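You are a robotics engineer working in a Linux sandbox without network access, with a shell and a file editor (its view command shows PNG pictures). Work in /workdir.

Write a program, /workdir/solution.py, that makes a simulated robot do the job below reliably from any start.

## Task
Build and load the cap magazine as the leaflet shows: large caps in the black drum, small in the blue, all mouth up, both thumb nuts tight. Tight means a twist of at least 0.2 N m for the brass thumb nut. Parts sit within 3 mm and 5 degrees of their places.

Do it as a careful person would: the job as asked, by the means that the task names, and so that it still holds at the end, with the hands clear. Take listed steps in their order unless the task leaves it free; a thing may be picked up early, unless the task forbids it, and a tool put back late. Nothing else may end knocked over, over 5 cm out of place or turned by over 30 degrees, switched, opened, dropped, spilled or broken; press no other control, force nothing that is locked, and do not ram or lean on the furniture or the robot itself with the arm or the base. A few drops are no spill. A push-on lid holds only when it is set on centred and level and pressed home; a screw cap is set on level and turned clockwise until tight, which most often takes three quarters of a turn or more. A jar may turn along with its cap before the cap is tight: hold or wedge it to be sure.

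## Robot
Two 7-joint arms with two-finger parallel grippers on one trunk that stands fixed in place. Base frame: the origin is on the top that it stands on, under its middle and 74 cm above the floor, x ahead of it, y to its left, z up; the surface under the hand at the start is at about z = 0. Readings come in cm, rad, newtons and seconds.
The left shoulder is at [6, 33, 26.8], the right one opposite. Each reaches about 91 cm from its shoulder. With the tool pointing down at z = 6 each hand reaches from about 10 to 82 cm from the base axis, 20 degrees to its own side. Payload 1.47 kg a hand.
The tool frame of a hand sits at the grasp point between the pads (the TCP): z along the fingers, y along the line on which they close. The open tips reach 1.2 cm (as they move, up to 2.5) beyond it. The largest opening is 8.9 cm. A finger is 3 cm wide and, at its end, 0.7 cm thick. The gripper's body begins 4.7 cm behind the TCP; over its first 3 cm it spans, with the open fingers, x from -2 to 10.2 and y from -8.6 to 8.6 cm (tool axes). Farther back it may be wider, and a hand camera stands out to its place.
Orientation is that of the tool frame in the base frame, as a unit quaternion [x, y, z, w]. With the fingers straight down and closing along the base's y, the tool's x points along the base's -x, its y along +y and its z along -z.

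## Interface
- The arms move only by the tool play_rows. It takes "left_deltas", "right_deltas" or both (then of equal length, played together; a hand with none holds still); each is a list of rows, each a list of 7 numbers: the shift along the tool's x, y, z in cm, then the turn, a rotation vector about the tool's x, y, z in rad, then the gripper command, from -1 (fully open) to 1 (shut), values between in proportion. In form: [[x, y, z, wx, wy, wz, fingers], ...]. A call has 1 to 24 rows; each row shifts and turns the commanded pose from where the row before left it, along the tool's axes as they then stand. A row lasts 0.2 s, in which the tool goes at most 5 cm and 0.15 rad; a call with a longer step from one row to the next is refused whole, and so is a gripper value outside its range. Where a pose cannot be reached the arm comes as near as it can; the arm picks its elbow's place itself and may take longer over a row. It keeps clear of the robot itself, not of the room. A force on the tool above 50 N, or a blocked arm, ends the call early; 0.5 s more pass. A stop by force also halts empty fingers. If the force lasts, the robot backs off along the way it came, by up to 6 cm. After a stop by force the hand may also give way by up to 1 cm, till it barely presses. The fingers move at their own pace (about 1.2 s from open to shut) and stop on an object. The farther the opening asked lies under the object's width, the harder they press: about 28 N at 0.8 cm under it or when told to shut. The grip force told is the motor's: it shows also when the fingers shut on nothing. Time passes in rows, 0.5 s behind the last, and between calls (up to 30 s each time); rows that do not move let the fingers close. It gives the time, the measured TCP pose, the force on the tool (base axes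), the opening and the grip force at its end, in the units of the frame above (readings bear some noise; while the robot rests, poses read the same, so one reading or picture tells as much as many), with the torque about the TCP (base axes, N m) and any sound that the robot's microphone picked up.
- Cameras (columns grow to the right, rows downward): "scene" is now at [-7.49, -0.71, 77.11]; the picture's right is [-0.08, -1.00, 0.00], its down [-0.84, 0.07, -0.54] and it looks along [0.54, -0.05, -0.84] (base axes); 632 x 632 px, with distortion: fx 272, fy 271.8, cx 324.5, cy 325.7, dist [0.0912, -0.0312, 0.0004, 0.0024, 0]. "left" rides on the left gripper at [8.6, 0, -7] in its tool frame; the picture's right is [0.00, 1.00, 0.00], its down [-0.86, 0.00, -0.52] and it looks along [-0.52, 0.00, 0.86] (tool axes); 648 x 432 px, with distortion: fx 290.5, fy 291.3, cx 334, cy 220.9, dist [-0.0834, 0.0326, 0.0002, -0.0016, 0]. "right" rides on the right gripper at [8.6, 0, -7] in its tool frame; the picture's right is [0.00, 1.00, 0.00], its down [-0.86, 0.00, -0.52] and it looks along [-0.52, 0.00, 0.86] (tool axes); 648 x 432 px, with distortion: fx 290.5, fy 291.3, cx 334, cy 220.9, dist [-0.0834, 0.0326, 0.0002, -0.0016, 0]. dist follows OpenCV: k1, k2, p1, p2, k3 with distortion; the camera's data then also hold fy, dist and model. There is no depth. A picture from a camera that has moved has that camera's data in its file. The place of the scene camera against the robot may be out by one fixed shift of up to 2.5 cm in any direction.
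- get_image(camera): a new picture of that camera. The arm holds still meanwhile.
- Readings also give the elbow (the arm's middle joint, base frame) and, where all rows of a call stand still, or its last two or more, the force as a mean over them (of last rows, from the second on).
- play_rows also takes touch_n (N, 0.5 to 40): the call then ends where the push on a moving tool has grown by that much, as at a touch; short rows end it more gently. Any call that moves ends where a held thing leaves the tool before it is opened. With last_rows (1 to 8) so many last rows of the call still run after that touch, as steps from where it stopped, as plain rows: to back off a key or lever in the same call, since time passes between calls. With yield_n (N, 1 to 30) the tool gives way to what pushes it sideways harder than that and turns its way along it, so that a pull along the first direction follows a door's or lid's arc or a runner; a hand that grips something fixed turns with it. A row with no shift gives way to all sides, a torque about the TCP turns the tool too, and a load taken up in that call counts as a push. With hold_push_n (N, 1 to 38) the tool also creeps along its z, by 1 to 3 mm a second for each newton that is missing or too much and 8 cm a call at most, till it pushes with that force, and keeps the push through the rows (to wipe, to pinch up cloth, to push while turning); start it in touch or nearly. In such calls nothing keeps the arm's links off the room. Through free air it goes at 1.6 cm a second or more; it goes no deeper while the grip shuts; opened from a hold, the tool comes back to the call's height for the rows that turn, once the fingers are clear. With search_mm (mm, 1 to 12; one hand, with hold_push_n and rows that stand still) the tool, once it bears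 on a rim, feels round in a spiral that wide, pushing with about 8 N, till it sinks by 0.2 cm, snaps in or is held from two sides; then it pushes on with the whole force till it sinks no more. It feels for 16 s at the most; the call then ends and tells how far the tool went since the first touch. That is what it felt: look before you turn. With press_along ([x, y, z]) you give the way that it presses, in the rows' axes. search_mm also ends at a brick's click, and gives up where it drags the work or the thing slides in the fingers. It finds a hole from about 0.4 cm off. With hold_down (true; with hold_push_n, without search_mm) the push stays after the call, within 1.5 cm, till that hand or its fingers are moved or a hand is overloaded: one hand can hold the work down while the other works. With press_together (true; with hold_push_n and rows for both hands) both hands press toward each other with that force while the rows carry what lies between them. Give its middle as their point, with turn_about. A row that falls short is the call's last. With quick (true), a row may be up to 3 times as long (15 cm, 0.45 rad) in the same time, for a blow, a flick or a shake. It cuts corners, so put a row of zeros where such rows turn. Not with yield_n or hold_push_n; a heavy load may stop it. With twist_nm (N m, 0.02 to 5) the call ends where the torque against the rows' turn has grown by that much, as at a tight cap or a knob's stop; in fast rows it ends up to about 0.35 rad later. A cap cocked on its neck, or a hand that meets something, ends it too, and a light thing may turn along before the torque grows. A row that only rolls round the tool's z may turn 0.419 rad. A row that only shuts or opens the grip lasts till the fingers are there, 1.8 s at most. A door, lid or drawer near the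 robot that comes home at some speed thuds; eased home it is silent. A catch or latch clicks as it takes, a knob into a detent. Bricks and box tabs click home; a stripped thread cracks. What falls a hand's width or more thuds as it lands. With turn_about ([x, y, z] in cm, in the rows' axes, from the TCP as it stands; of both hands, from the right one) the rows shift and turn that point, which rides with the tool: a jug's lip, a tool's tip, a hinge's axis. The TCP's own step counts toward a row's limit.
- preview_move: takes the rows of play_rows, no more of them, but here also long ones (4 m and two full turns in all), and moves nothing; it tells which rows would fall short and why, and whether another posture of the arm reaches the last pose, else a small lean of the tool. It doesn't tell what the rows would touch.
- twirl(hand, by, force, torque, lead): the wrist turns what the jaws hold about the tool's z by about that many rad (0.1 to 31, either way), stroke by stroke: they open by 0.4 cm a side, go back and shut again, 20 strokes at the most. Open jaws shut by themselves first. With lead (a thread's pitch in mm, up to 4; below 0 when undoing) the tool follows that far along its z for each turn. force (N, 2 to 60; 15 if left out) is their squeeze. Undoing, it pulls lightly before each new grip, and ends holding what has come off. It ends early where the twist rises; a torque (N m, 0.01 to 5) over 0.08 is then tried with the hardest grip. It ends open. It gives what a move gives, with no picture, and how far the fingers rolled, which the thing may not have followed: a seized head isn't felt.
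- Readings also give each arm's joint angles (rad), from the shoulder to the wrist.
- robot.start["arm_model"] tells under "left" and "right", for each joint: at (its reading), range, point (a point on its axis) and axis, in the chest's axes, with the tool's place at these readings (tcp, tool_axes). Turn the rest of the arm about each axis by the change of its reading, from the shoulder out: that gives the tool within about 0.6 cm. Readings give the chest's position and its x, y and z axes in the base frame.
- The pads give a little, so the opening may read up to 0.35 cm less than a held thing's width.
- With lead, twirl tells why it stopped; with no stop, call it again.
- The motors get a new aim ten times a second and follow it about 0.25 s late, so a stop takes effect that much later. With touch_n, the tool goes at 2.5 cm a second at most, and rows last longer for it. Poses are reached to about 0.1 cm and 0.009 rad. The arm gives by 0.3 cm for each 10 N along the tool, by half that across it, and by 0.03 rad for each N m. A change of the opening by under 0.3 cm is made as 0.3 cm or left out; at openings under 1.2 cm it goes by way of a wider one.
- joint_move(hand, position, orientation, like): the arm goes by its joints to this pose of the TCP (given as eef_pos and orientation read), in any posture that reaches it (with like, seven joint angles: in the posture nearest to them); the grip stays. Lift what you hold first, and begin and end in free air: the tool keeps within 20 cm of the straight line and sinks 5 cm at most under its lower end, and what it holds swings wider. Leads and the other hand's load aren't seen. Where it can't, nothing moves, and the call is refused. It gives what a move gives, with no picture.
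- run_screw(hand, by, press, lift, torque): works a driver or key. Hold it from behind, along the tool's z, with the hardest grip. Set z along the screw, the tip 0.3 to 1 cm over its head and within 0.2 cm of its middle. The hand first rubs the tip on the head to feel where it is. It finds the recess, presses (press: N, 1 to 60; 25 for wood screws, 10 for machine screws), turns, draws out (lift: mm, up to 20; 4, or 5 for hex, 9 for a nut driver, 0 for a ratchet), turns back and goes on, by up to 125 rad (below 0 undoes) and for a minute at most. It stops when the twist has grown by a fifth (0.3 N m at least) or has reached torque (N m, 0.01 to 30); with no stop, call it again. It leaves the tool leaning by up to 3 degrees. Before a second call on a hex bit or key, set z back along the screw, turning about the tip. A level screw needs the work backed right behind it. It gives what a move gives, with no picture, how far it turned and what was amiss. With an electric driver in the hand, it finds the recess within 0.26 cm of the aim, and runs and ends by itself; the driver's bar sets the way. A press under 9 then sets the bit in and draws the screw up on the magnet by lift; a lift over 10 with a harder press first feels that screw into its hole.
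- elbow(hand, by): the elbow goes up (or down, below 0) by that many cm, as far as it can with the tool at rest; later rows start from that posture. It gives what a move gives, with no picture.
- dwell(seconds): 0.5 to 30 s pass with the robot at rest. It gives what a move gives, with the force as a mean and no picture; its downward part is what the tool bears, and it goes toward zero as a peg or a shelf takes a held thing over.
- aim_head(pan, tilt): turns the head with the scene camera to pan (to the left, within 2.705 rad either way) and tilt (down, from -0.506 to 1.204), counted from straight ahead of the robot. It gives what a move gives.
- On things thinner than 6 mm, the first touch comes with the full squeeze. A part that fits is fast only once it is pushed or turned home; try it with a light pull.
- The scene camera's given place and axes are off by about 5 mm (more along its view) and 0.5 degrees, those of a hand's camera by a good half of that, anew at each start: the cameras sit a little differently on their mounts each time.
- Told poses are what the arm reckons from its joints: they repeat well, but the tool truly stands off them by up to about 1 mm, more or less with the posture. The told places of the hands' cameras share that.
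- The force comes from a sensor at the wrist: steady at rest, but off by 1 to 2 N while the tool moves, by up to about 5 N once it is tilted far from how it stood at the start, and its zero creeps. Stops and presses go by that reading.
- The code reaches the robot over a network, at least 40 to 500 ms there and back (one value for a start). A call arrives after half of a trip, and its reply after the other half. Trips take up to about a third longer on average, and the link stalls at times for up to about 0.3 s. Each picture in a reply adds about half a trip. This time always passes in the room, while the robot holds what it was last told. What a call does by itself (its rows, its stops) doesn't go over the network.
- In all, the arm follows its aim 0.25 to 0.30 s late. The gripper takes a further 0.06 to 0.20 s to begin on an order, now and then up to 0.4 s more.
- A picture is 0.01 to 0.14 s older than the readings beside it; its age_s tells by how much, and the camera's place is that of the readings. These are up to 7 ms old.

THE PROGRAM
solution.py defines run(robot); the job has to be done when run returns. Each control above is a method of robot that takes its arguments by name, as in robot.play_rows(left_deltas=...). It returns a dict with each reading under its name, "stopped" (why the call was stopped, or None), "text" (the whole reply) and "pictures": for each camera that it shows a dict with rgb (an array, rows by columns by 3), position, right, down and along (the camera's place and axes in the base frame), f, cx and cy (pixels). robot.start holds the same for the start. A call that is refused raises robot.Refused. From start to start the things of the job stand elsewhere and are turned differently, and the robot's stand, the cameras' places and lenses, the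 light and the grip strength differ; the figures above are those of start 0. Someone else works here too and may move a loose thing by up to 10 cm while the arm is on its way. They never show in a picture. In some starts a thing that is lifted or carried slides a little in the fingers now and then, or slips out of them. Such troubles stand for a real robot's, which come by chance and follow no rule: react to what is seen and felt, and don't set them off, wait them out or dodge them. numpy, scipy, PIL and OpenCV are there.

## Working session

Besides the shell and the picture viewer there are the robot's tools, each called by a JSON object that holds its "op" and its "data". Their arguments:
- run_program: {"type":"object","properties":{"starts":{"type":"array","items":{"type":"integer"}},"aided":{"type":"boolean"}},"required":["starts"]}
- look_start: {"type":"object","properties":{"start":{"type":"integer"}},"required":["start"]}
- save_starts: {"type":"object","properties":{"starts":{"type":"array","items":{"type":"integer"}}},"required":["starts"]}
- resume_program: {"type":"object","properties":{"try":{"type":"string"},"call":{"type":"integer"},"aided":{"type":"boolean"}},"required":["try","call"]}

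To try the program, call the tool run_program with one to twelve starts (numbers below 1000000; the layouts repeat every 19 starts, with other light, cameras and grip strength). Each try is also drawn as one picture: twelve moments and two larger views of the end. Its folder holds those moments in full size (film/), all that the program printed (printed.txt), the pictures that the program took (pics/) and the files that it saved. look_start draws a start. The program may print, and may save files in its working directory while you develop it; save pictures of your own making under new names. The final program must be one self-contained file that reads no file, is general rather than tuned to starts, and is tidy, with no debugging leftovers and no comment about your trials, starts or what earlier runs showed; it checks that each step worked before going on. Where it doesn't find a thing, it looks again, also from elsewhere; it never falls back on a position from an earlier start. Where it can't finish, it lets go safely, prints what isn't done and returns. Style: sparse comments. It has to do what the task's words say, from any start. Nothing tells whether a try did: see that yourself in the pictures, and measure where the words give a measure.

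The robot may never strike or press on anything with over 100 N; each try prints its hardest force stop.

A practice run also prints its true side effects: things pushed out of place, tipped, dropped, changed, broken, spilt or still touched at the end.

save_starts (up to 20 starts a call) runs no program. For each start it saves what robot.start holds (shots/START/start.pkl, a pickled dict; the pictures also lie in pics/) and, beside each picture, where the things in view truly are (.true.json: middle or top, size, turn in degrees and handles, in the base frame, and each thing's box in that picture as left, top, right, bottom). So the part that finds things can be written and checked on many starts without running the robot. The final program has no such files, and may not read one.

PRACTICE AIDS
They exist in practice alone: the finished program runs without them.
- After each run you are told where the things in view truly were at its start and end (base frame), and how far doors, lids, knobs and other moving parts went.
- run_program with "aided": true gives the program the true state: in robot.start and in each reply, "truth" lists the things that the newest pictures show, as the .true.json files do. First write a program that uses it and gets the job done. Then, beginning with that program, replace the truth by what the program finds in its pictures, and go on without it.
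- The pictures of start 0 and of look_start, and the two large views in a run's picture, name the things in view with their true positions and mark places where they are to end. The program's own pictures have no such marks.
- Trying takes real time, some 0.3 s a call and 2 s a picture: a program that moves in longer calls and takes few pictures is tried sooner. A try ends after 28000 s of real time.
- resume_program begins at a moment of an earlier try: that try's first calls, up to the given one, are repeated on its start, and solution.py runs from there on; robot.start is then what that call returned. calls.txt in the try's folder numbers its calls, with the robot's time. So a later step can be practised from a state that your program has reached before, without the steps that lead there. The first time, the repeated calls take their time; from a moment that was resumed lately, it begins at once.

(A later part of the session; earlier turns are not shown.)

```bash
cd /workdir && cat src/g_moves.py src/h_survey.py src/i_handle.py
```

```text
# Getting about.

SPINS = np.arange(24) * np.pi / 12
LIFT = 4.2


class Mover:
    """Moves one arm at a time over the table while the other one is parked."""

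    def __init__(self, robot):
        self.robot = robot
        self.readings = dict(robot.start)
        self.arms = [Arm(robot, side, self.readings) for side in SHOULDERS]
        self.active = None
        self.table = None
        self.troubles = []

    def other(self, arm):
        return self.arms[1 - self.arms.index(arm)]

    @staticmethod
    def folded(arm, outward):
        bearing = outward * np.sign(SHOULDERS[arm.side][1])
        return frame(SHOULDERS[arm.side] * (1, 1, 0)) @ yawed(bearing) @ frame((31, 0, 39)) @ hand_down(np.pi)

    def parking(self, arm):
        walls = self.table.furniture()[:-len(COLUMNS)]
        for outward in (1.1, 0.5):
            if self.gaps(arm, posture(arm.side, self.folded(arm, outward))[0], OPEN, walls) > 4:
                return self.folded(arm, outward)
        return self.folded(arm, 0.0)

    def use(self, arm):
        if self.active is not arm and self.active is not None:
            self.go(self.active, self.parking(self.active))
        self.active = arm

    def obstacles(self, arm, without=None):
        other = self.other(arm)
        return np.vstack([self.table.obstacles(without), other.prisms(self.parking(other))])

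    @staticmethod
    def gaps(arm, joints, width, obstacles, load=()):
        balls = arm.balls(joints, width, load)
        over_table = balls[..., 2] - balls[..., 3] + np.where(balls[..., 3] > 0, 0.0, 1.0)
        return np.minimum(clearance(balls, obstacles), over_table.min(-1))

    def strain(self, arm, poses, width, obstacles, rise=0.0):
        """What it costs to come straight down to each pose; infinite where that can't be done."""
        cost = np.zeros(len(poses))
        for lifted in {0.0, rise}:
            joints, slack = posture(arm.side, raised(poses, lifted))
            cost += np.where(slack > 0, 0.6 * (1 - np.clip(slack, 0, 1)) ** 2 + 6 * ramp(joints[:, 0], 1.2, 1.7), np.inf)
            able = np.isfinite(cost)
            if able.any():
                gap = self.gaps(arm, joints[able], width, obstacles)
                cost[able] += np.where(gap > 0.05, 4 * (1 - np.clip(gap / 0.9, 0, 1)) ** 2, np.inf)
        return cost

    def travel(self, arm, poses):
        """Roughly the seconds that it takes to get to each pose."""
        start = arm.pose if self.active in (arm, None) else self.parking(arm)
        roll = abs(posture(arm.side, poses)[0][..., 6] - posture(arm.side, start)[0][6])
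        change = 4.0 * (self.active not in (arm, None))
        return np.linalg.norm(place_of(poses) - place_of(start), axis=-1) / 25 + roll + change

    def ways(self, arm, start, goal, by_rows):
        """Lists of legs (end, spin) to try, the better ones first; a leg without a spin is a swing by the joints."""
        def level(pose, height):
            return raised(pose, max(0.0, height - pose[2, 3]))

        top = max(start[2, 3], goal[2, 3])
        heights = [0, *(top + np.array([0, 1.5, 3, 6, 10])), *[h for h in (24, 32, 39) if h > top + 12]]
        short = wrap(yaw_of(goal) - yaw_of(start))
        manners = [(short, short - 2 * np.pi * np.sign(short)), (None,)]
        for spins in manners if by_rows else manners[::-1]:
            for height, spin in itertools.product(heights, spins):
                yield [(level(start, height), 0.0), (level(goal, height), spin), (goal, 0.0)]
        for bearing, height, first, last in itertools.product((0.0, -0.5), (39, 22), (0, 14, 30), (0, 14, 30)):
            hub = raised(self.folded(arm, bearing), height - 39)
            yield [(level(start, first), 0.0), (hub, None), (level(goal, last), None), (goal, 0.0)]

    def way(self, arm, goal, load, refused):
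        """The legs (start, end, spin) of a way that is as clear as a margin asks, or else as its ends are."""
        obstacles, width = self.obstacles(arm), max(arm.width, arm.opening)
        ends = self.gaps(arm, np.array([arm.joints, posture(arm.side, goal)[0]]), width, obstacles, load).min()
        by_rows = dot(arm.pose[:3, 2], goal[:3, 2]) > 0.6 and (len(load) > 0 or self.travel(arm, goal) < 0.7)
        for way in self.ways(arm, arm.pose, goal, by_rows):
            legs, start, joints = [], arm.pose, arm.joints
            for end, spin in way:
                if np.allclose(start, end, atol=0.01):
                    continue
                if spin is None and (len(refused) > 2 or any(np.allclose(end, to, atol=2) for to in refused)):
                    break
                path = arm.arc(joints, end) if spin is None else arm.track(joints, line(start, end, 1.2, spin))
                margin = min(1.8 if spin is None else 1.1, ends - 0.15)
                if path is None or self.gaps(arm, path, width, obstacles, load).min() < margin:
                    break
                legs.append((start, end, spin))
                start, joints = end, path[-1]
            else:
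                return legs
        raise Trouble("there is no free way")

    def go(self, arm, goal, load=(), refused=()):
        """Moves the tool, and the points of a load given in its frame, to a pose."""
        self.use(arm)
        for swings, legs in itertools.groupby(self.way(arm, goal, load, refused), lambda leg: leg[2] is None):
            if swings:
                for _, end, _ in legs:
                    try:
                        unhindered(arm.swing(end))
                    except Refusal:
                        return self.go(arm, goal, load, (*refused, end))
            else:
                poses = np.concatenate([line(a, b, 3.5 if len(load) else 4.5, spin) for a, b, spin in legs])
                unhindered(arm.follow(np.concatenate([poses, poses[-1:]])))
        if np.linalg.norm(place_of(arm.pose) - place_of(goal)) > 1.0:
            raise Trouble("the arm fell short")

    def lookout(self, arms, target, distance, roll=None):
        """An arm and its pose for looking down at a target from a distance."""
        options = []
        for arm, tilt in itertools.product(arms, (-0.35, 0.0, -0.6, 0.3)):
            poses = frame(target) @ hand_down(SPINS, tilt) @ frame(-CAMERA - distance * np.array([-0.45, 0, 0.89]))
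            cost = self.strain(arm, poses, OPEN, self.obstacles(arm)) + 2.5 * abs(tilt + 0.3)
            joints = posture(arm.side, poses)[0]
            cost += 5 * (self.gaps(arm, joints, OPEN, self.obstacles(arm)) < 2.5)
            if roll is None:
                cost += 0.3 * self.travel(arm, poses)
            else:
                cost += 3 * abs(joints[:, 6] - roll)
            options.append((cost.min(), arm, poses[cost.argmin()]))
        cost, arm, pose = min(options, key=lambda option: option[0])
        if not np.isfinite(cost):
            raise Trouble("there is no place to look from")
        return arm, pose

# Getting to know the table.

class Surveyor(Mover):

    def fold_arms(self):
        for arm in self.arms:
            goal = self.folded(arm, 0.0)
            try:
                arm.swing(goal)
            except Refusal:
                arm.slide(frame(place_of(goal)) @ hand_down(yaw_of(arm.pose)), 4.5)
                arm.swing(goal)

    def find_bench(self):
        for aim in (None, (0.0, 1.0), (0.5, 0.9), (-0.5, 0.9), (0.0, 0.7)):
            if aim:
                self.robot.aim_head(pan=aim[0], tilt=aim[1])
            view = View(self.robot.get_image(camera="scene")["pictures"]["scene"])
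            view.grade()
            base = find_base(view)
            found = None if base is None else find_leaflet(view, base)
            if found:
                return Table(*found)
        raise Trouble("the base and the leaflet are not to be seen")

    def calibrate_cameras(self):
        """Looks at the base's screws with each hand from several sides; gives the views."""
        table, views, sights = self.table, [], []
        arms = sorted(self.arms, key=lambda a: -np.linalg.norm(SHOULDERS[a.side] - place_of(table.bench)))
        self.active = arms[1]
        for arm in arms:
            good = 0
            for roll, distance in ((2.2, 27), (0.0, 22), (-2.2, 30), (-1.1, 24), (1.1, 24), (0.0, 32)):
                view = self.view_of([arm], place_of(table.bench), distance, roll)
                if view is None:
                    continue
                orange = ramp(view.colour[..., 0] - view.colour[..., 2], 0.3, 0.9)
                ways = np.vstack([slides(2.5, 0.05), (0, 0, 0.6, 0, 0, 0)])
                bench, score, _ = view.fit(table.bench, [BASE.body], ways, orange)
                screws = find_screws(view, bench) if score > 0.35 else []
                sights += [(arm.side, view, index, view.project(place)) for index, place in screws]
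                views.append((arm, view))
                good += len(screws) > 2
                if screws:
                    table.bench = raised(bench, -bench[2, 3])
                if good == 3:
                    break
            if good < 2:
                raise Trouble(f"the {arm.side} camera does not see the base's screws")
        table.bench, fixes, error = calibrate(sights, table.bench)
        if error > 0.8:
            raise Trouble("the cameras do not agree on the base")
        for arm, view in views:
            arm.offset, arm.mount = fixes[arm.side]
            view.correct(arm.offset, arm.mount)
        return [view for _, view in views]

    def read_labels(self, views):
        """The sign of the base's y at the end that the blue label marks."""
        blue = np.zeros(len(LABELS))
        for view, (index, label) in itertools.product(views, enumerate(LABELS)):
            pixels = view.project(carried(self.table.bench, label + box((-0.3, 0, 0.3), np.linspace(-1, 1, 7), (0,))))
            colour = view.sample(view.colour, pixels)
            blue[index] += ((colour[:, 2] - colour[:, 0] > 0.5) * view.sample(view.open, pixels)).sum()
        if blue.max() < 5:
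            raise Trouble("the labels on the base are not to be seen")
        return np.sign(LABELS[blue.argmax(), 1])

    def view_of(self, arms, target, distance, roll=None):
        """A picture of a place from a distance, or None if no hand gets there."""
        try:
            arm, pose = self.lookout(arms, target, distance, roll)
            self.use(arm)
            arm.open(OPEN)
            self.go(arm, pose)
        except Trouble as trouble:
            self.troubles.append(str(trouble))
            return None
        return arm.look()

    def search(self, kinds, around, looks):
        """Looks over the parts of the table not seen yet, nearest first, until no thing of these kinds is missing."""
        table = self.table
        table.unseen &= beside(table.spots, table.furniture()[:-len(MAST) - len(COLUMNS)]) > 1.5
        table.unseen &= clearance(np.insert(table.spots, 3, 0, axis=1)[:, None], np.vstack([MAST, COLUMNS])) > 1.5
        for _ in range(looks):
            if not table.missing(kinds) or not table.unseen.any():
                break
            spots = table.spots[table.unseen]
            crowd = (np.linalg.norm(spots[:, None] - spots, axis=-1) < 12).sum(1)
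            first = spots[(np.linalg.norm((spots - around)[:, :2], axis=1) - 3 * np.sqrt(crowd)).argmin()]
            table.unseen &= np.linalg.norm(table.spots - first, axis=1) > 4
            view = self.view_of(self.arms, first, 33)
            if view:
                table.absorb(view)

    def seek(self, kind):
        """Looks for the parts of a kind whose place is not known; tells whether any is left to take."""
        table, near = self.table, place_of(self.active.pose) * (1, 1, 0)
        base = place_of(table.bench)
        for target, distance, roll in ((near, 24, None), (base, 24, -1.6), (near, 30, 0.0), (base, 24, 1.6)):
            view = table.missing([kind]) and self.view_of([self.active], target, distance, roll)
            if view:
                table.absorb(view)
        self.search([kind], near, 4)
        if table.missing([kind]) and not table.like(kind):
            table.doubt(near, 200)
            self.search([kind], near, 24)
        return bool(table.like(kind)) or not table.missing([kind])

    def survey(self):
        self.fold_arms()
        self.table = table = self.find_bench()
        views = self.calibrate_cameras()
        for view in views:
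            table.absorb(view)
        self.search(LOOSE, carried(table.bench, [(-8, 0, 0)])[0], 14)
        table.lay_out(self.read_labels(views))


# Taking and setting down.

TILTS = (0.0, -0.2, 0.2, -0.4, 0.4, -0.55, 0.55, -0.7, -0.85)
SPARE = 0.9
LEAN = 0.16


def grasps(floor, width, tilt, shift=0.0):
    """Tool poses over the origin with the lowest finger tip at a height, one for each spin."""
    offset = shift + np.sign(tilt) * max(0.0, PAD - 0.25 / max(np.tan(abs(tilt)), 0.01))
    height = floor + (PAD - abs(offset)) * np.sin(abs(tilt))
    return frame(height * UP) @ hand_down(SPINS, tilt) @ frame((-offset, 0, -tip_length(width)))


def rescues(thing):
    """Ways to take a thing that can't go straight to its seat: cost, tool poses, width, turn to give it."""
    kind, axis = thing.kind, thing.pose[:3, 2]
    if kind.period or thing.upright and thing.on_table:
        for tilt in TILTS:
            yield 5 + 4 * abs(tilt), thing.pose @ grasps(kind.floor, kind.width, tilt), kind.width, 0.0
        return
    lying = abs(axis[2]) < 0.5
    foot = frame((*thing.middle[:2], thing.bottom)) @ yawed(np.arctan2(-axis[1], -axis[0]))
    reach, middle = (kind.height / 2, kind.radius) if lying else (kind.radius, kind.height / 2)
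    if thing.on_table:
        corner = (reach - 0.3, 0, max(0.0, middle - 0.7) + 2 * PAD * np.sin(LEAN))
        grasp = frame(corner) @ hand_down(0.0, LEAN) @ frame((PAD, 0, -tip_length(kind.width)))
        yield 1, foot @ yawed(SPINS[:1] if lying else SPINS) @ grasp, kind.width, np.pi / 2
    for tilt, shift in ((0.0, 0.0), (0.0, -0.9), (0.0, 0.9), *[(tilt, 0.0) for tilt in TILTS[1:]]):
        for width, spins in ((kind.width, [0, 12]), (kind.height, [6, 18])) if lying else ((kind.width, slice(None)),):
            poses = foot @ grasps(max(0.15, middle - 0.6), width, tilt, shift)[spins]
            yield 9 + 2 * abs(tilt) + abs(shift) + (width != kind.width), poses, width, 0.0


@dataclass(eq=False)
class Plan:
    cost: float
    arm: Arm
    grasp: np.ndarray
    width: float
    end: np.ndarray = None      # the thing's pose in its seat; without one it goes to a free spot
    turn: float = 0.0           # about the line on which the fingers close, on the way to that spot


class Handler(Surveyor):

    def __init__(self, robot):
        super().__init__(robot)
        self.load = None        # what the hand holds, with its pose in the tool frame
        self.retreat = None     # where the hand came down from
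        self.tried = []

    def effort(self, arm, thing, picks, width):
        """What it costs to take a thing by each of these tool poses."""
        cost = self.strain(arm, picks, width + SPARE, self.obstacles(arm, thing), LIFT)
        for tried in self.tried:
            cost += 4 * (abs((picks - tried) * (2, 2, 2, 1)).max((1, 2)) < 0.8)
        return cost + 0.2 * self.travel(arm, raised(picks, LIFT))

    def plan_move(self, thing, goal, tilts, hover):
        """The easiest way to take a thing that stands on the table and put it at a goal, or None."""
        kind, best = thing.kind, None
        steps = np.arange(len(SPINS))
        fitting = (steps[:, None] - steps) % max(1, round(kind.period / SPINS[1])) == 0
        for tilt, arm in itertools.product(tilts, self.arms):
            if best and best.cost < 4 * abs(tilt):
                break
            holds = grasps(kind.floor, kind.width, tilt)
            picks, puts = thing.pose @ holds, goal @ holds
            take = self.effort(arm, thing, picks, kind.width) + 1.5 * (kind is COVER) * np.sin(SPINS) ** 2
            if np.isfinite(take).any():
                put = self.strain(arm, puts, kind.width + SPARE, self.obstacles(arm, thing), hover)
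                roll = posture(arm.side, picks)[0][:, 6, None] - posture(arm.side, puts)[0][:, 6]
                cost = np.where(fitting, take[:, None] + put + 0.35 * abs(roll) + 4 * abs(tilt), np.inf)
                i, j = np.unravel_index(cost.argmin(), cost.shape)
                if cost[i, j] < (best.cost if best else np.inf):
                    best = Plan(cost[i, j], arm, picks[i], kind.width, goal @ yawed(SPINS[j] - SPINS[i]))
        return best

    def plan_rescue(self, thing):
        best = None
        for (bias, picks, width, turn), arm in itertools.product(rescues(thing), self.arms):
            if best is None or bias < best.cost:
                cost = bias + self.effort(arm, thing, picks, width)
                if cost.min() < (best.cost if best else np.inf):
                    best = Plan(cost.min(), arm, picks[cost.argmin()], width, turn=turn)
        return best

    def examine(self, arm, thing):
        """Looks at a thing from close by and gives it anew, measured finely."""
        view = arm.look()
        thing.quality = 0.0
        self.table.absorb(view)
        found = min(self.table.like(thing.kind), key=lambda t: apart(t.pose, thing.pose), default=None)
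        if found is not None and apart(found.pose, thing.pose) < 3:
            pose, score = refine(view, found)
            if score > found.kind.clear:
                found.pose, found.quality = pose, score
            if score > found.kind.clear or found.quality > 0 and not (found.upright and found.on_table):
                return found
            self.table.forget(found)
        self.table.forget(thing)
        raise Trouble(f"the {thing.kind.name} is not where it was")

    def approach(self, thing, plan, planner):
        """Brings a hand over a thing, ready to take it."""
        for _ in range(4):
            arm = plan.arm
            self.use(arm)
            arm.open(plan.width + SPARE)
            self.go(arm, raised(plan.grasp, LIFT))
            thing = self.examine(arm, thing)
            plan = planner(thing)
            if plan is None:
                break
            if plan.arm is arm and self.travel(arm, raised(plan.grasp, LIFT)) < (0.5 if plan.end is not None else 0.2):
                return thing, plan
        raise Trouble(f"there is no way to take the {thing.kind.name}")

    def take(self, thing, plan, planner):
        try:
            thing, plan = self.approach(thing, plan, planner)
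        finally:
            self.tried.append(plan.grasp)
        arm, kind = plan.arm, thing.kind
        arm.open(plan.width + SPARE)
        tips = carried(plan.grasp, box((-PAD, PAD), (0,), (tip_length(plan.width),)))[:, 2].min()
        self.go(arm, raised(plan.grasp, carried(thing.pose, kind.body)[:, 2].max() + 0.8 - tips))
        self.retreat = raised(plan.grasp, LIFT + 0.8 * (not thing.on_table))
        if arm.lower(plan.grasp, 0.5, touch_n=5) > (0.3 if plan.end is not None else 0.5):
            raise Trouble(f"the fingers met something at the {kind.name}")
        arm.grip(min(kind.width, plan.width) - SPARE)
        if not arm.holds or plan.end is not None and abs(arm.width + 0.04 - kind.width) > 0.2:
            raise Trouble(f"the fingers did not close on a {kind.name}")
        self.table.loose.remove(thing)
        self.load = Thing(kind, np.linalg.inv(arm.pose) @ thing.pose)
        self.load.pose[1, 3] -= self.load.middle[1]
        self.back_off(arm)
        self.check_load(arm)
        return plan

    def back_off(self, arm):
        retreat, self.retreat = self.retreat, None
        unhindered(arm.slide(raised(arm.pose, retreat[2, 3] - arm.pose[2, 3]), 1.5))

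    def check_load(self, arm):
        if not arm.holds:
            raise Trouble(f"the {self.load.kind.name} has left the fingers")

    def carry(self, arm, goal):
        load = self.load
        self.go(arm, goal @ np.linalg.inv(load.pose), carried(load.pose, load.kind.underside))
        self.check_load(arm)
        self.retreat = arm.pose

    def release(self, arm):
        if arm.holds:
            arm.grip(arm.width + SPARE)
        self.load, self.retreat = None, raised(arm.pose, LIFT + 0.5)
        self.back_off(arm)

    def free_place(self, arm, turn):
        """A pose on the table for the load after a turn, or None."""
        load, table = self.load, self.table
        turned = Thing(load.kind, arm.pose @ pitched(turn) @ load.pose)
        rest = frame(-turned.middle * (1, 1, 0) - turned.bottom * UP) @ turned.pose
        spots = table.spots[table.bare & (apart(frame(table.spots), table.bench) < 36)]
        spots = spots[beside(spots, table.obstacles()) > load.kind.solids[0][2] + 2]
        ends = (frame(spots)[:, None] @ yawed(SPINS) @ (np.eye(4) if rest[2, 2] > 0.8 else rest)).reshape(-1, 4, 4)
        tools = ends @ np.linalg.inv(load.pose)
        cost = 0.3 * self.travel(arm, tools) + 0.05 * apart(ends, table.bench)
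        cost[posture(arm.side, tools)[1] < 0] = np.inf
        for tried in self.tried:
            cost += 2 * (apart(ends, tried) < 3)
        best = np.argsort(cost)[:600]
        room = beside(carried(ends[best], load.kind.underside[::2]), table.obstacles()).min(-1, initial=99)
        cost = cost[best] + self.strain(arm, tools[best], arm.width + SPARE, self.obstacles(arm), LIFT)
        cost += np.where(room > 1, 6 / np.maximum(room, 1), np.inf)
        return ends[best[cost.argmin()]] if np.isfinite(cost).any() else None

    def set_down(self, arm, turn=0.0):
        """Puts the load on a free spot of the table."""
        end = self.free_place(arm, turn)
        end = self.free_place(arm, 0.0) if end is None else end
        if end is None:
            raise Trouble(f"there is no room for the {self.load.kind.name}")
        self.carry(arm, raised(end, LIFT))
        goal = end @ np.linalg.inv(self.load.pose)
        if not arm.slide(raised(goal, 1.6), 1.0, touch_n=4):
            arm.lower(raised(goal, -0.3), 0.25, touch_n=3)
        self.table.loose.append(Thing(self.load.kind, end, 0.0))
        self.release(arm)
        self.table.absorb(arm.look())

    def tidy(self):
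        """After a mishap: gets the hand clear, and puts down what it still holds."""
        arm = self.active
        if self.load and not arm.holds:
            self.load = None
            self.table.doubt(place_of(arm.pose), 14)
        if arm.holds and not self.load:
            arm.grip(arm.width + SPARE)
        if self.retreat is not None:
            self.back_off(arm)
        if self.load:
            self.set_down(arm)
```

```bash
cd /workdir && cat src/j_job.py src/z_dev.py; cat tmp/e_all.py tmp/e_fast.py tmp/e_drop.py; cat off.py tmp/reg.py
```

```text
# The job.

TWIST, THREAD_MM = 0.3, 1.25


class Assembler(Handler):

    @staticmethod
    def hover(seat):
        """The height of a part's foot over the table before it is lowered into its seat."""
        return max(seat.mouth, POST_TOP) + 0.8

    @staticmethod
    def depth(seat, floor):
        """How far down a part's foot is brought, with the finger tips floor over that."""
        return max(seat.pose[2, 3], seat.mouth + 0.1 - floor) if seat.kind in CAPS else seat.pose[2, 3] - 0.1

    def plan(self, thing, seat):
        depth = self.depth(seat, seat.kind.floor - 0.1)
        plan = None
        if thing.upright and thing.on_table:
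            plan = self.plan_move(thing, raised(seat.pose, depth - seat.pose[2, 3]),
                                  TILTS[:1] if seat.kind is NUT else TILTS, self.hover(seat) - depth)
        return plan or self.plan_rescue(thing)

    def choose(self, seat):
        """A part for a seat and the plan for it: strays on the magazine first, then what is near and easy."""
        options = []
        for thing in sorted(self.table.like(seat.kind), key=lambda t: (t.on_table, apart(t.pose, self.active.pose))):
            plan = self.plan(thing, seat)
            if plan and plan.cost < (2.5 if thing.on_table else 22):
                return thing, plan
            options += [(thing, plan)] * (plan is not None)
        if not options:
            raise Trouble(f"there is no way to take a {seat.kind.name}")
        return min(options, key=lambda option: option[1].cost)

    def push_home(self, arm, seat, end):
        """Lowers the load into its seat, feeling for the way in if it meets a rim."""
        load, kind = self.load, seat.kind
        load.pose = np.linalg.inv(arm.pose) @ fit_held(arm.look(), kind, arm.pose @ load.pose)
        floor = carried(np.linalg.inv(load.pose), box((-PAD, PAD), (0,), (tip_length(kind.width),)))[:, 2].min()
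        level = raised(end, -end[2, 3]) @ np.linalg.inv(load.pose)
        inside = seat.pose[2, 3] + 0.3 if kind.period else seat.mouth - 0.17
        arm.lower(raised(level, seat.mouth + 0.35), 1.0, touch_n=5)
        arm.lower(raised(level, self.depth(seat, floor)), 0.25, touch_n=5)
        for _ in range(1 + (kind in DRUMS)):
            self.check_load(arm)
            if (arm.pose @ load.pose)[2, 3] > inside:
                arm.feel(4, 8)
        self.check_load(arm)
        if (arm.pose @ load.pose)[2, 3] > inside:
            raise Trouble(f"the {kind.name} does not go into its place")

    def twirl(self, arm, way):
        """Turns a nut on (1) or off (-1) until something stops it; gives the reason."""
        for _ in range(5):
            stopped = arm.call("twirl", hand=arm.side, by=31 * way, force=15, torque=TWIST if way > 0 else 1.0,
                               lead=THREAD_MM * way)
            arm.opening = arm.width if arm.width > NUT.width + 0.3 else NUT.width - SPARE
            if stopped or (arm.pose @ self.load.pose)[2, 3] < NUT_FOOT - 0.35:
                return stopped or ""
        return ""

    def tighten(self, arm):
        if "twist" not in self.twirl(arm, 1) or (arm.pose @ self.load.pose)[2, 3] > NUT_FOOT + 0.45:
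            self.twirl(arm, -1)
            raise Trouble("the thumb nut does not run down its stud")

    def confirm(self, seats, view=None):
        """Looks, if need be from several sides, whether the parts are in their seats; empties those that fail."""
        middle = np.mean([place_of(seat.pose) for seat in seats], axis=0)
        for roll in (None, -1.6, 1.6):
            if view is None:
                arm, pose = self.lookout([self.active], middle, 20, roll)
                self.go(arm, pose)
                view = arm.look()
            view.grade()
            seats, view = [seat for seat in seats if not sits(view, seat)], None
            if not seats:
                return True
        for seat in seats:
            seat.filled = False
            self.table.loose.append(Thing(seat.kind, raised(seat.pose, 0.3), 0.0))
        return False

    def advance(self, seat):
        """Takes a part for a seat and mounts it, or lays it ready for that."""
        plan = self.take(*self.choose(seat), lambda thing: self.plan(thing, seat))
        arm = plan.arm
        if plan.end is None:
            self.set_down(arm, plan.turn)
            return
        self.carry(arm, raised(plan.end, self.hover(seat) - plan.end[2, 3]))
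        self.push_home(arm, seat, plan.end)
        if seat.kind is NUT:
            self.tighten(arm)
        seat.filled = True
        self.release(arm)
        self.confirm([seat], arm.look())

    def fill(self, seat):
        self.tried = []
        for _ in range(12):
            try:
                self.tidy()
                if seat.filled or not self.seek(seat.kind):
                    break
                if not seat.filled:
                    self.advance(seat)
            except Trouble as trouble:
                self.troubles.append(str(trouble))
        return seat.filled

    def build(self, seats):
        """Fills seats in their order and makes sure of them."""
        for _ in range(3):
            if not all(self.fill(seat) for seat in seats):
                return False
            if self.confirm([seat for seat in seats if not seat.kind.period]):
                return True
        return False

    def work(self):
        self.survey()
        seats = self.table.seats
        under_cover = [seat.kind for seat in seats].index(COVER)
        return self.build(seats[:under_cover]) and self.build(seats[under_cover:])

    def withdraw(self):
        if self.active is not None:
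            for step in (self.tidy, self.tidy, lambda: self.go(self.active, self.parking(self.active))):
                try:
                    step()
                except Trouble as trouble:
                    self.troubles.append(str(trouble))

# ---------------- development harness (not part of the final program) ----------------
import pickle, time, traceback, os
LOG = open('log.txt', 'w')
def log(*a):
    print(*a, file=LOG, flush=True)
np.set_printoptions(precision=2, suppress=True, linewidth=200)
def ps(T):
    return f"{place_of(T)} yaw {np.degrees(yaw_of(T)):.1f} tilt {np.degrees(np.arccos(np.clip(abs(T[2,2]),0,1))):.1f}"
class Proxy:
    def __init__(s, r):
        s.r = r; s.start = r.start; s.Refused = r.Refused; s.n = 0; s.truth = None; s.t = 0; s.last = None; s.t0 = time.time()
    def __getattr__(s, name):
        def f(**kw):
            s.n += 1
            try:
                out = getattr(s.r, name)(**kw)
            except s.Refused as e:
                log(f'[{s.n}] {name} REFUSED {e}'); raise
            h = kw.get('hand') or ('left' if 'left_deltas' in kw else 'right' if 'right_deltas' in kw else None)
            opts = {k: v for k, v in kw.items() if 'deltas' not in k and k not in ('press_along', 'hand', 'position', 'orientation', 'like')}
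            s.t = out.get('time_s', s.t)
            if name == 'get_image':
                s.truth = out.get('truth'); s.last = out['pictures']
                log(f'[{s.n}] picture {kw["camera"]}')
            elif name == 'preview_move':
                log(f'[{s.n}] preview', out['text'][:200].replace('\n', ' '))
            elif h:
                T = frame(out[h + '_eef_pos'], Rotation.from_quat(out[h + '_orientation']).as_rotvec())
                extra = {k: v for k, v in out.items() if not k.startswith(('left_', 'right_', 'chest', 'head', 'time_s', 'text', 'pictures', 'truth', 'stopped')) and 'joints allow' not in k}
                log(f"[{s.n}] t={s.t} {name} {h[0]} n={len(kw.get(h + '_deltas', []))} {opts or ''} {ps(T)} w={out[h + '_width']} gf={out[h + '_gripper_force']} F={out[h + '_ft_force']} q={np.array(out[h + '_joint angles']).round(1).tolist()} {('STOP ' + out['stopped']) if out['stopped'] else ''} {extra or ''}")
            return out
        return f
NAMES = {'large weld cap': LARGE_CAP, 'small weld cap': SMALL_CAP, 'brass thumb nut': NUT, 'black drum': BLACK_DRUM, 'blue drum': BLUE_DRUM, 'clear cover': COVER, 'large cap holder': HOLDER, 'small cap holder': HOLDER}
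JOB = None
def true_of(kind, pose):
    R = JOB.robot
    c = carried(pose, [(0, 0, kind.height / 2)])[0]
    L = [t for t in (R.truth or []) if NAMES.get(t['name']) is kind or (kind in CAPS and NAMES.get(t['name']) in CAPS)]
    if not L: return 'no truth'
    t = min(L, key=lambda t: np.linalg.norm(np.array(t['centre']) - c))
    dy = np.degrees(wrap(np.radians(t['yaw'] - 90) - yaw_of(pose), kind.period)) if kind.period else 0
    return f"TRUE {t['name']} d={np.array(t['centre']) - c} dyaw {dy:.1f} tilt {t['tilt']}"
def traced(owner, name, after=None, before=None):
    f = owner[name] if isinstance(owner, dict) else getattr(owner, name)
    def g(*a, **k):
        if before: before(*a, **k)
        try:
            r = f(*a, **k)
        except Trouble as e:
            log(f'  TROUBLE in {name}: {e}'); raise
        if after: after(r, *a, **k)
        return r
    if isinstance(owner, dict): owner[name] = g
    else: setattr(owner, name, g)
STATES = {}
def keep(r, arm):
    tb = JOB.table
    STATES[JOB.robot.n] = dict(side=arm.side, mount=arm.mount, offset=arm.offset, pose=arm.pose, width=arm.width, truth=JOB.robot.truth, bench=tb.bench, leaflet=tb.leaflet,
        loose=[(t.kind.name, t.pose, t.quality) for t in tb.loose], mounted=[(t.kind.name, t.pose) for t in tb.mounted], load=JOB.load and (JOB.load.kind.name, JOB.load.pose))
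    pickle.dump(STATES, open('states.pkl', 'wb'))
traced(Arm, 'look', keep)
traced(globals(), 'calibrate', lambda r, sights, b: log('  calibrate', len(sights), ps(r[0]), {h: (place_of(o), place_of(m), np.degrees(turn_of(m))) for h, (o, m) in r[1].items()}, 'rms', round(r[2], 2)))
def show_table(r=None, *a):
    tb = JOB.table
    log('  leaflet', ps(tb.leaflet))
    for t in tb.loose: log('   ', t.kind.name, ps(t.pose), round(t.quality, 2))
traced(Table, 'absorb', lambda r, tb, v: log('  absorb:', {k.name: sum(t.kind is k for t in tb.loose) for k in LOOSE}, 'unseen', tb.unseen.sum()))
traced(Surveyor, 'survey', show_table)
def attach(job):
    global JOB
    JOB = job
    return job

def rel(T, P):
    return place_of(np.linalg.inv(T) @ P)
traced(Handler, 'examine', lambda r, j, arm, th: log('  examine', r.kind.name, ps(r.pose), round(r.quality, 2), 'moved', round(float(apart(r.pose, th.pose)), 2), true_of(r.kind, r.pose)))
traced(Handler, 'plan', lambda r, j, th, *a: log('  plan', th.kind.name, r and (r.arm.side, round(r.cost, 2), ps(th.pose @ r.hold))))
traced(globals(), 'fit_held', lambda r, v, k, tool, pose: log('  held', k.name, 'fit shift', place_of(r) - place_of(pose), round(np.degrees(wrap(yaw_of(r) - yaw_of(pose))), 1), true_of(k, pose)))
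traced(Assembler, 'inspect', lambda r, j, arm, seat: log('  inspect', seat.kind.name, r and (place_of(r[0]) - place_of(seat.pose), round(r[1], 2)), true_of(seat.kind, seat.pose)))
traced(Assembler, 'mount', before=lambda j, seat: log('=== mount', seat.kind.name, ps(seat.pose)))
def run(robot):
    job = attach(Assembler(Proxy(robot)))
    try:
        job.work()
        print('undone', [s.kind.name for s in job.seats if not s.thing], 't', job.robot.t)
    except Exception:
        log(traceback.format_exc()); print(traceback.format_exc()[-600:])
Assembler.tighten = lambda s, arm: None
def run(robot):
    job = attach(Assembler(Proxy(robot)))
    try:
        job.work()
        print('undone', [s.kind.name for s in job.seats if not s.thing], 't', job.robot.t)
    except Exception:
        log(traceback.format_exc()); print(traceback.format_exc()[-600:])
def tr(job, tag):
    log('  DROP', tag, [(t['name'][:9], t['centre'], t['yaw'], t['tilt']) for t in job.robot.truth or [] if NAMES.get(t['name']) in (*CAPS, NUT) and (t['tilt'] > 3 or t['centre'][2] > 1.1)])
def run(robot):
    job = attach(Assembler(Proxy(robot)))
    try:
        job.survey()
        job.seats = job.lay_out()
        for seat in job.seats[:2]:
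            job.fill(seat)
        cases = [(LARGE_CAP, 2.5, 0), (SMALL_CAP, 2.5, 0), (LARGE_CAP, 4.2, 0), (SMALL_CAP, 4.2, 0), (LARGE_CAP, 6.5, 0), (SMALL_CAP, 6.5, 0),
                 (LARGE_CAP, 4.2, 1), (SMALL_CAP, 4.2, 1), (NUT, 6.5, 1), (LARGE_CAP, 5.5, 2), (SMALL_CAP, 5.5, 3), (NUT, 4.2, 4)]
        todo = [t for t in job.table.loose]
        for kind, height, mode in cases:
            try:
                old = next(t for t in todo if t.kind is kind); todo.remove(old)
                thing = min(job.table.like(kind), key=lambda t: apart(t.pose, old.pose))
                if apart(thing.pose, old.pose) > 1.5: continue
                seat = next(s for s in job.seats if s.kind is kind)
                plan = job.take(thing, lambda t: job.plan(t, raised(seat.pose, 1.0)))
                arm = plan.arm
                at = arm.pose @ job.load.pose
                if mode in (2, 3):
                    at = job.table.bench @ (frame((1.5, 7.5, height)) if mode == 2 else frame((4.5, 0, height))) @ yawed(yaw_of(plan.end) - yaw_of(job.table.bench))
                    job.go(arm, at @ np.linalg.inv(job.load.pose), carried(job.load.pose, kind.underside))
                elif mode == 4:
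                    arm.slide(arm.pose @ pitched(0.7))
                else:
                    arm.slide(raised(arm.pose, height - at[2, 3]))
                arm.opening = kind.width + 1.5
                if mode == 1:
                    way = unit((place_of(job.table.bench) - place_of(arm.pose)) * (1, 1, 0))
                    arm.slide(frame(way * 7) @ arm.pose, 2.5)
                else:
                    arm.grip(arm.opening)
                job.load = None
                job.robot.dwell(seconds=1.5)
                arm.look(); tr(job, (kind.name, height, mode, place_of(at).round(1).tolist()))
            except Trouble as e:
                log('  skip', e); job.recover()
        job.table.doubt(place_of(job.table.bench), 38)
        job.search(lambda: False, place_of(job.table.bench))
        tr(job, 'end')
        job.go(job.active, job.parking(job.active))
        print('t', job.robot.t)
    except Exception:
        log(traceback.format_exc()); print(traceback.format_exc()[-600:])
# offline helpers
import sys, glob, json, pickle, numpy as np, cv2, time
def load(*names):
    g={}
    for f in sorted(glob.glob('/workdir/src/[a-y]_*.py')):
        exec(compile(open(f).read(),f,'exec'),g)
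    return g
globals().update({k:v for k,v in load().items() if not k.startswith('__')})
def pic(f):
    d=json.load(open(f[:-4]+'.json')); d['rgb']=cv2.imread(f)[:,:,::-1].copy(); return d
def truth(f): return json.load(open(f[:-4]+'.true.json'))['things']
def image(v): return np.clip(np.exp(v.colour)-8,0,255).astype(np.uint8)[:,:,::-1].copy()
def crop(v,items,half=None,size=300,gain=1.0,text=''):
    """items: list of (pose,outlines,colour)"""
    uv=v.project(np.vstack([carried(items[0][0],o) for o in items[0][1]])); c=(uv.min(0)+uv.max(0))/2
    half=half or np.ptp(uv,axis=0).max()*.65+4; s=size/2/half
    M=np.array([[s,0,size/2-s*c[0]],[0,s,size/2-s*c[1]]])
    im=image(v).astype(np.float32); im*=(.7+.3*v.open)[...,None]
    im=cv2.warpAffine(np.clip(255*(im/255)**(1/gain),0,255).astype(np.uint8),M,(size,size),flags=cv2.INTER_CUBIC)
    for T,outs,col in items:
        p,n=v.contour(T,outs)
        for q in (v.project(carried(T,p))-c)*s+size/2:
            if abs(q).max()<5000: cv2.circle(im,tuple(int(x) for x in (q*8).round()),8,col,-1,cv2.LINE_AA,3)
    for i,t in enumerate(text.split('\n')): cv2.putText(im,t,(3,13+14*i),0,.42,(255,255,255),3); cv2.putText(im,t,(3,13+14*i),0,.42,(0,0,0),1)
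    return im
def sheet(ims,cols,out='/workdir/tmp/a.png'):
    ims=list(ims); H=max(i.shape[0] for i in ims);W=max(i.shape[1] for i in ims)
    ims=[cv2.copyMakeBorder(i,0,H-i.shape[0],0,W-i.shape[1],0) for i in ims]
    while len(ims)%cols: ims.append(ims[0]*0)
    cv2.imwrite(out,np.vstack([np.hstack(ims[i:i+cols]) for i in range(0,len(ims),cols)]))
np.set_printoptions(precision=2,suppress=True,linewidth=170)
KINDS={k.name:k for k in LOOSE}
NAMES={'large weld cap':LARGE_CAP,'small weld cap':SMALL_CAP,'brass thumb nut':NUT,'black drum':BLACK_DRUM,'blue drum':BLUE_DRUM,'clear cover':COVER,'large cap holder':HOLDER,'small cap holder':HOLDER}
def views(run,only=None,last_mount=True):
    """yields (n,file,state,view)"""
    d=glob.glob(f'/workdir/runs/{run}*')[0]; S=pickle.load(open(d+'/states.pkl','rb'))
    fs=[f for f in sorted(glob.glob(d+'/pics/*.png'),key=lambda f:int(f.split('/')[-1].split('_')[0])) if 'scene' not in f and '/000_' not in f]
    mounts={s['side']:(s.get('offset',np.eye(4)),s['mount']) for s in S.values()}
    for (n,s),f in zip(S.items(),fs):
        if only is not None and n not in only: continue
        v=View(pic(f)); v.correct(*(mounts[s['side']] if last_mount else (s.get('offset',np.eye(4)),s['mount']))); v.hide([carried(s['pose'],c) for c in finger_clouds(s['width'])])
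        yield n,f,s,v
def table_of(s,blue=None):
    t=Table(s['bench'],s['bench']@s['leaflet']); t.loose=[Thing(KINDS[k],p,q) for k,p,q in s['loose']]
    for b in (1,-1):
        t.lay_out(b)
        for x in t.seats: x.filled=any(k==x.kind.name and apart(p,x.pose)<1 for k,p in s['mounted'])
        if len(t.mounted)==len(s['mounted']): break
    return t
def draw(v,things,text=''):
    im=image(v); im=(im*(.7+.3*v.open)[...,None]).astype(np.uint8)
    for t in things:
        p,_=v.contour(t.pose,[t.kind.body,*t.kind.edges[1:2]] if t.kind is not COVER else t.kind.edges)
        for q in v.project(carried(t.pose,p)):
            if abs(q).max()<5000: cv2.circle(im,tuple(int(x) for x in (q*8).round()),6,(0,255,0) if t.upright else (255,0,255),-1,cv2.LINE_AA,3)
    cv2.putText(im,text,(5,20),0,.6,(0,0,255),2); return im
# detection regression over all logged views with truth: reg.py run...   (crops of the errors -> tmp/a.png)
import sys; sys.path.insert(0,'/workdir')
from off import *
import collections
C=collections.Counter(); ims=[]; T0=0; N=0
for run in sys.argv[1:]:
  last=pickle.load(open(glob.glob(f'/workdir/runs/{run}*')[0]+'/states.pkl','rb')).popitem()[1]
  for n,f,s,v in views(run):
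    if s.get('load') or not s['truth']: continue
    tb=table_of(s); tb.bench=last['bench']; tb.loose=[t for t in tb.loose if t.kind.period]; old=list(tb.loose); filled=list(tb.mounted)
    t0=time.time(); tb.absorb(v); T0+=time.time()-t0; N+=1
    found=[t for t in tb.loose if t not in old]
    for t in s['truth']:
        k=NAMES.get(t['name'])
        if k is None or k.period: continue
        c=np.array(t['centre']); d=np.linalg.norm(c-place_of(v.eye))
        if any(np.linalg.norm(x.middle-c)<.6 for x in tb.mounted) or d>40: continue
        vis=v.sample(v.open,v.project(c+box((-.8,.8),(-.8,.8),(0,)))).mean()
        if vis<0.97 or (c-place_of(v.eye))@v.eye[:3,2]<3: continue
        tag=('near' if d<22 else 'far','lying' if t['tilt']>45 else 'up','raised' if c[2]>1.3 else '')
        g=[x for x in found if np.linalg.norm(x.middle[:2]-c[:2])<1.1]
        r='missed' if not g else 'kind' if g[0].kind is not k else 'pose' if abs(np.degrees(np.arccos(np.clip(g[0].pose[2,2],-1,1)))-t['tilt'])>45 else 'off' if np.linalg.norm(g[0].middle-c)>.4 else 'ok'
        C[tag+(r,)]+=1
        if r!='ok' or t['tilt']>45 and d<22:
            it=[(frame(c),[lathe((.02,0),(.02,.02))],(0,0,255))]+[(x.pose,[x.kind.body,x.kind.edges[1]],(0,255,0)) for x in g]
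            ims.append(crop(v,it,half=2.2*v.scale(c),size=180,text=f"{run[:3]} {n} {t['name'][:5]} t{t['tilt']} d{d:.0f}\n{r} {g and g[0].kind.name[:5]}"))
    for x in found:
        if x.kind.period or len(s['truth'])>=16 and x.on_table: continue
        if not any(np.linalg.norm(np.array(t['centre'][:2])-x.middle[:2])<1.2 for t in s['truth']):
            C['ghost',x.on_table]+=1; ims.append(crop(v,[(x.pose,[x.kind.body],(0,255,255))],half=2.2*v.scale(x.middle),size=180,text=f"{run[:3]} {n} ghost {x.kind.name[:5]}\n{x.quality:.2f}"))
for k in sorted(C,key=str): print(k,C[k])
print('s per view',T0/N,len(ims)); sheet(ims[:60],10)
```

```bash
cd /workdir && time python tmp/reg.py 012
```

```text
('far', 'lying', '', 'missed') 1
('far', 'lying', '', 'ok') 21
('far', 'lying', 'raised', 'ok') 3
('far', 'up', '', 'missed') 5
('far', 'up', '', 'ok') 76
('far', 'up', '', 'pose') 8
('ghost', np.False_) 49
('near', 'lying', '', 'missed') 1
('near', 'lying', '', 'ok') 8
('near', 'lying', 'raised', 'ok') 1
('near', 'up', '', 'missed') 3
('near', 'up', '', 'ok') 34
('near', 'up', '', 'pose') 1
s per view 1.561964023680914 77
real	1m11.634s
user	1m6.386s
sys	0m0.800s
```

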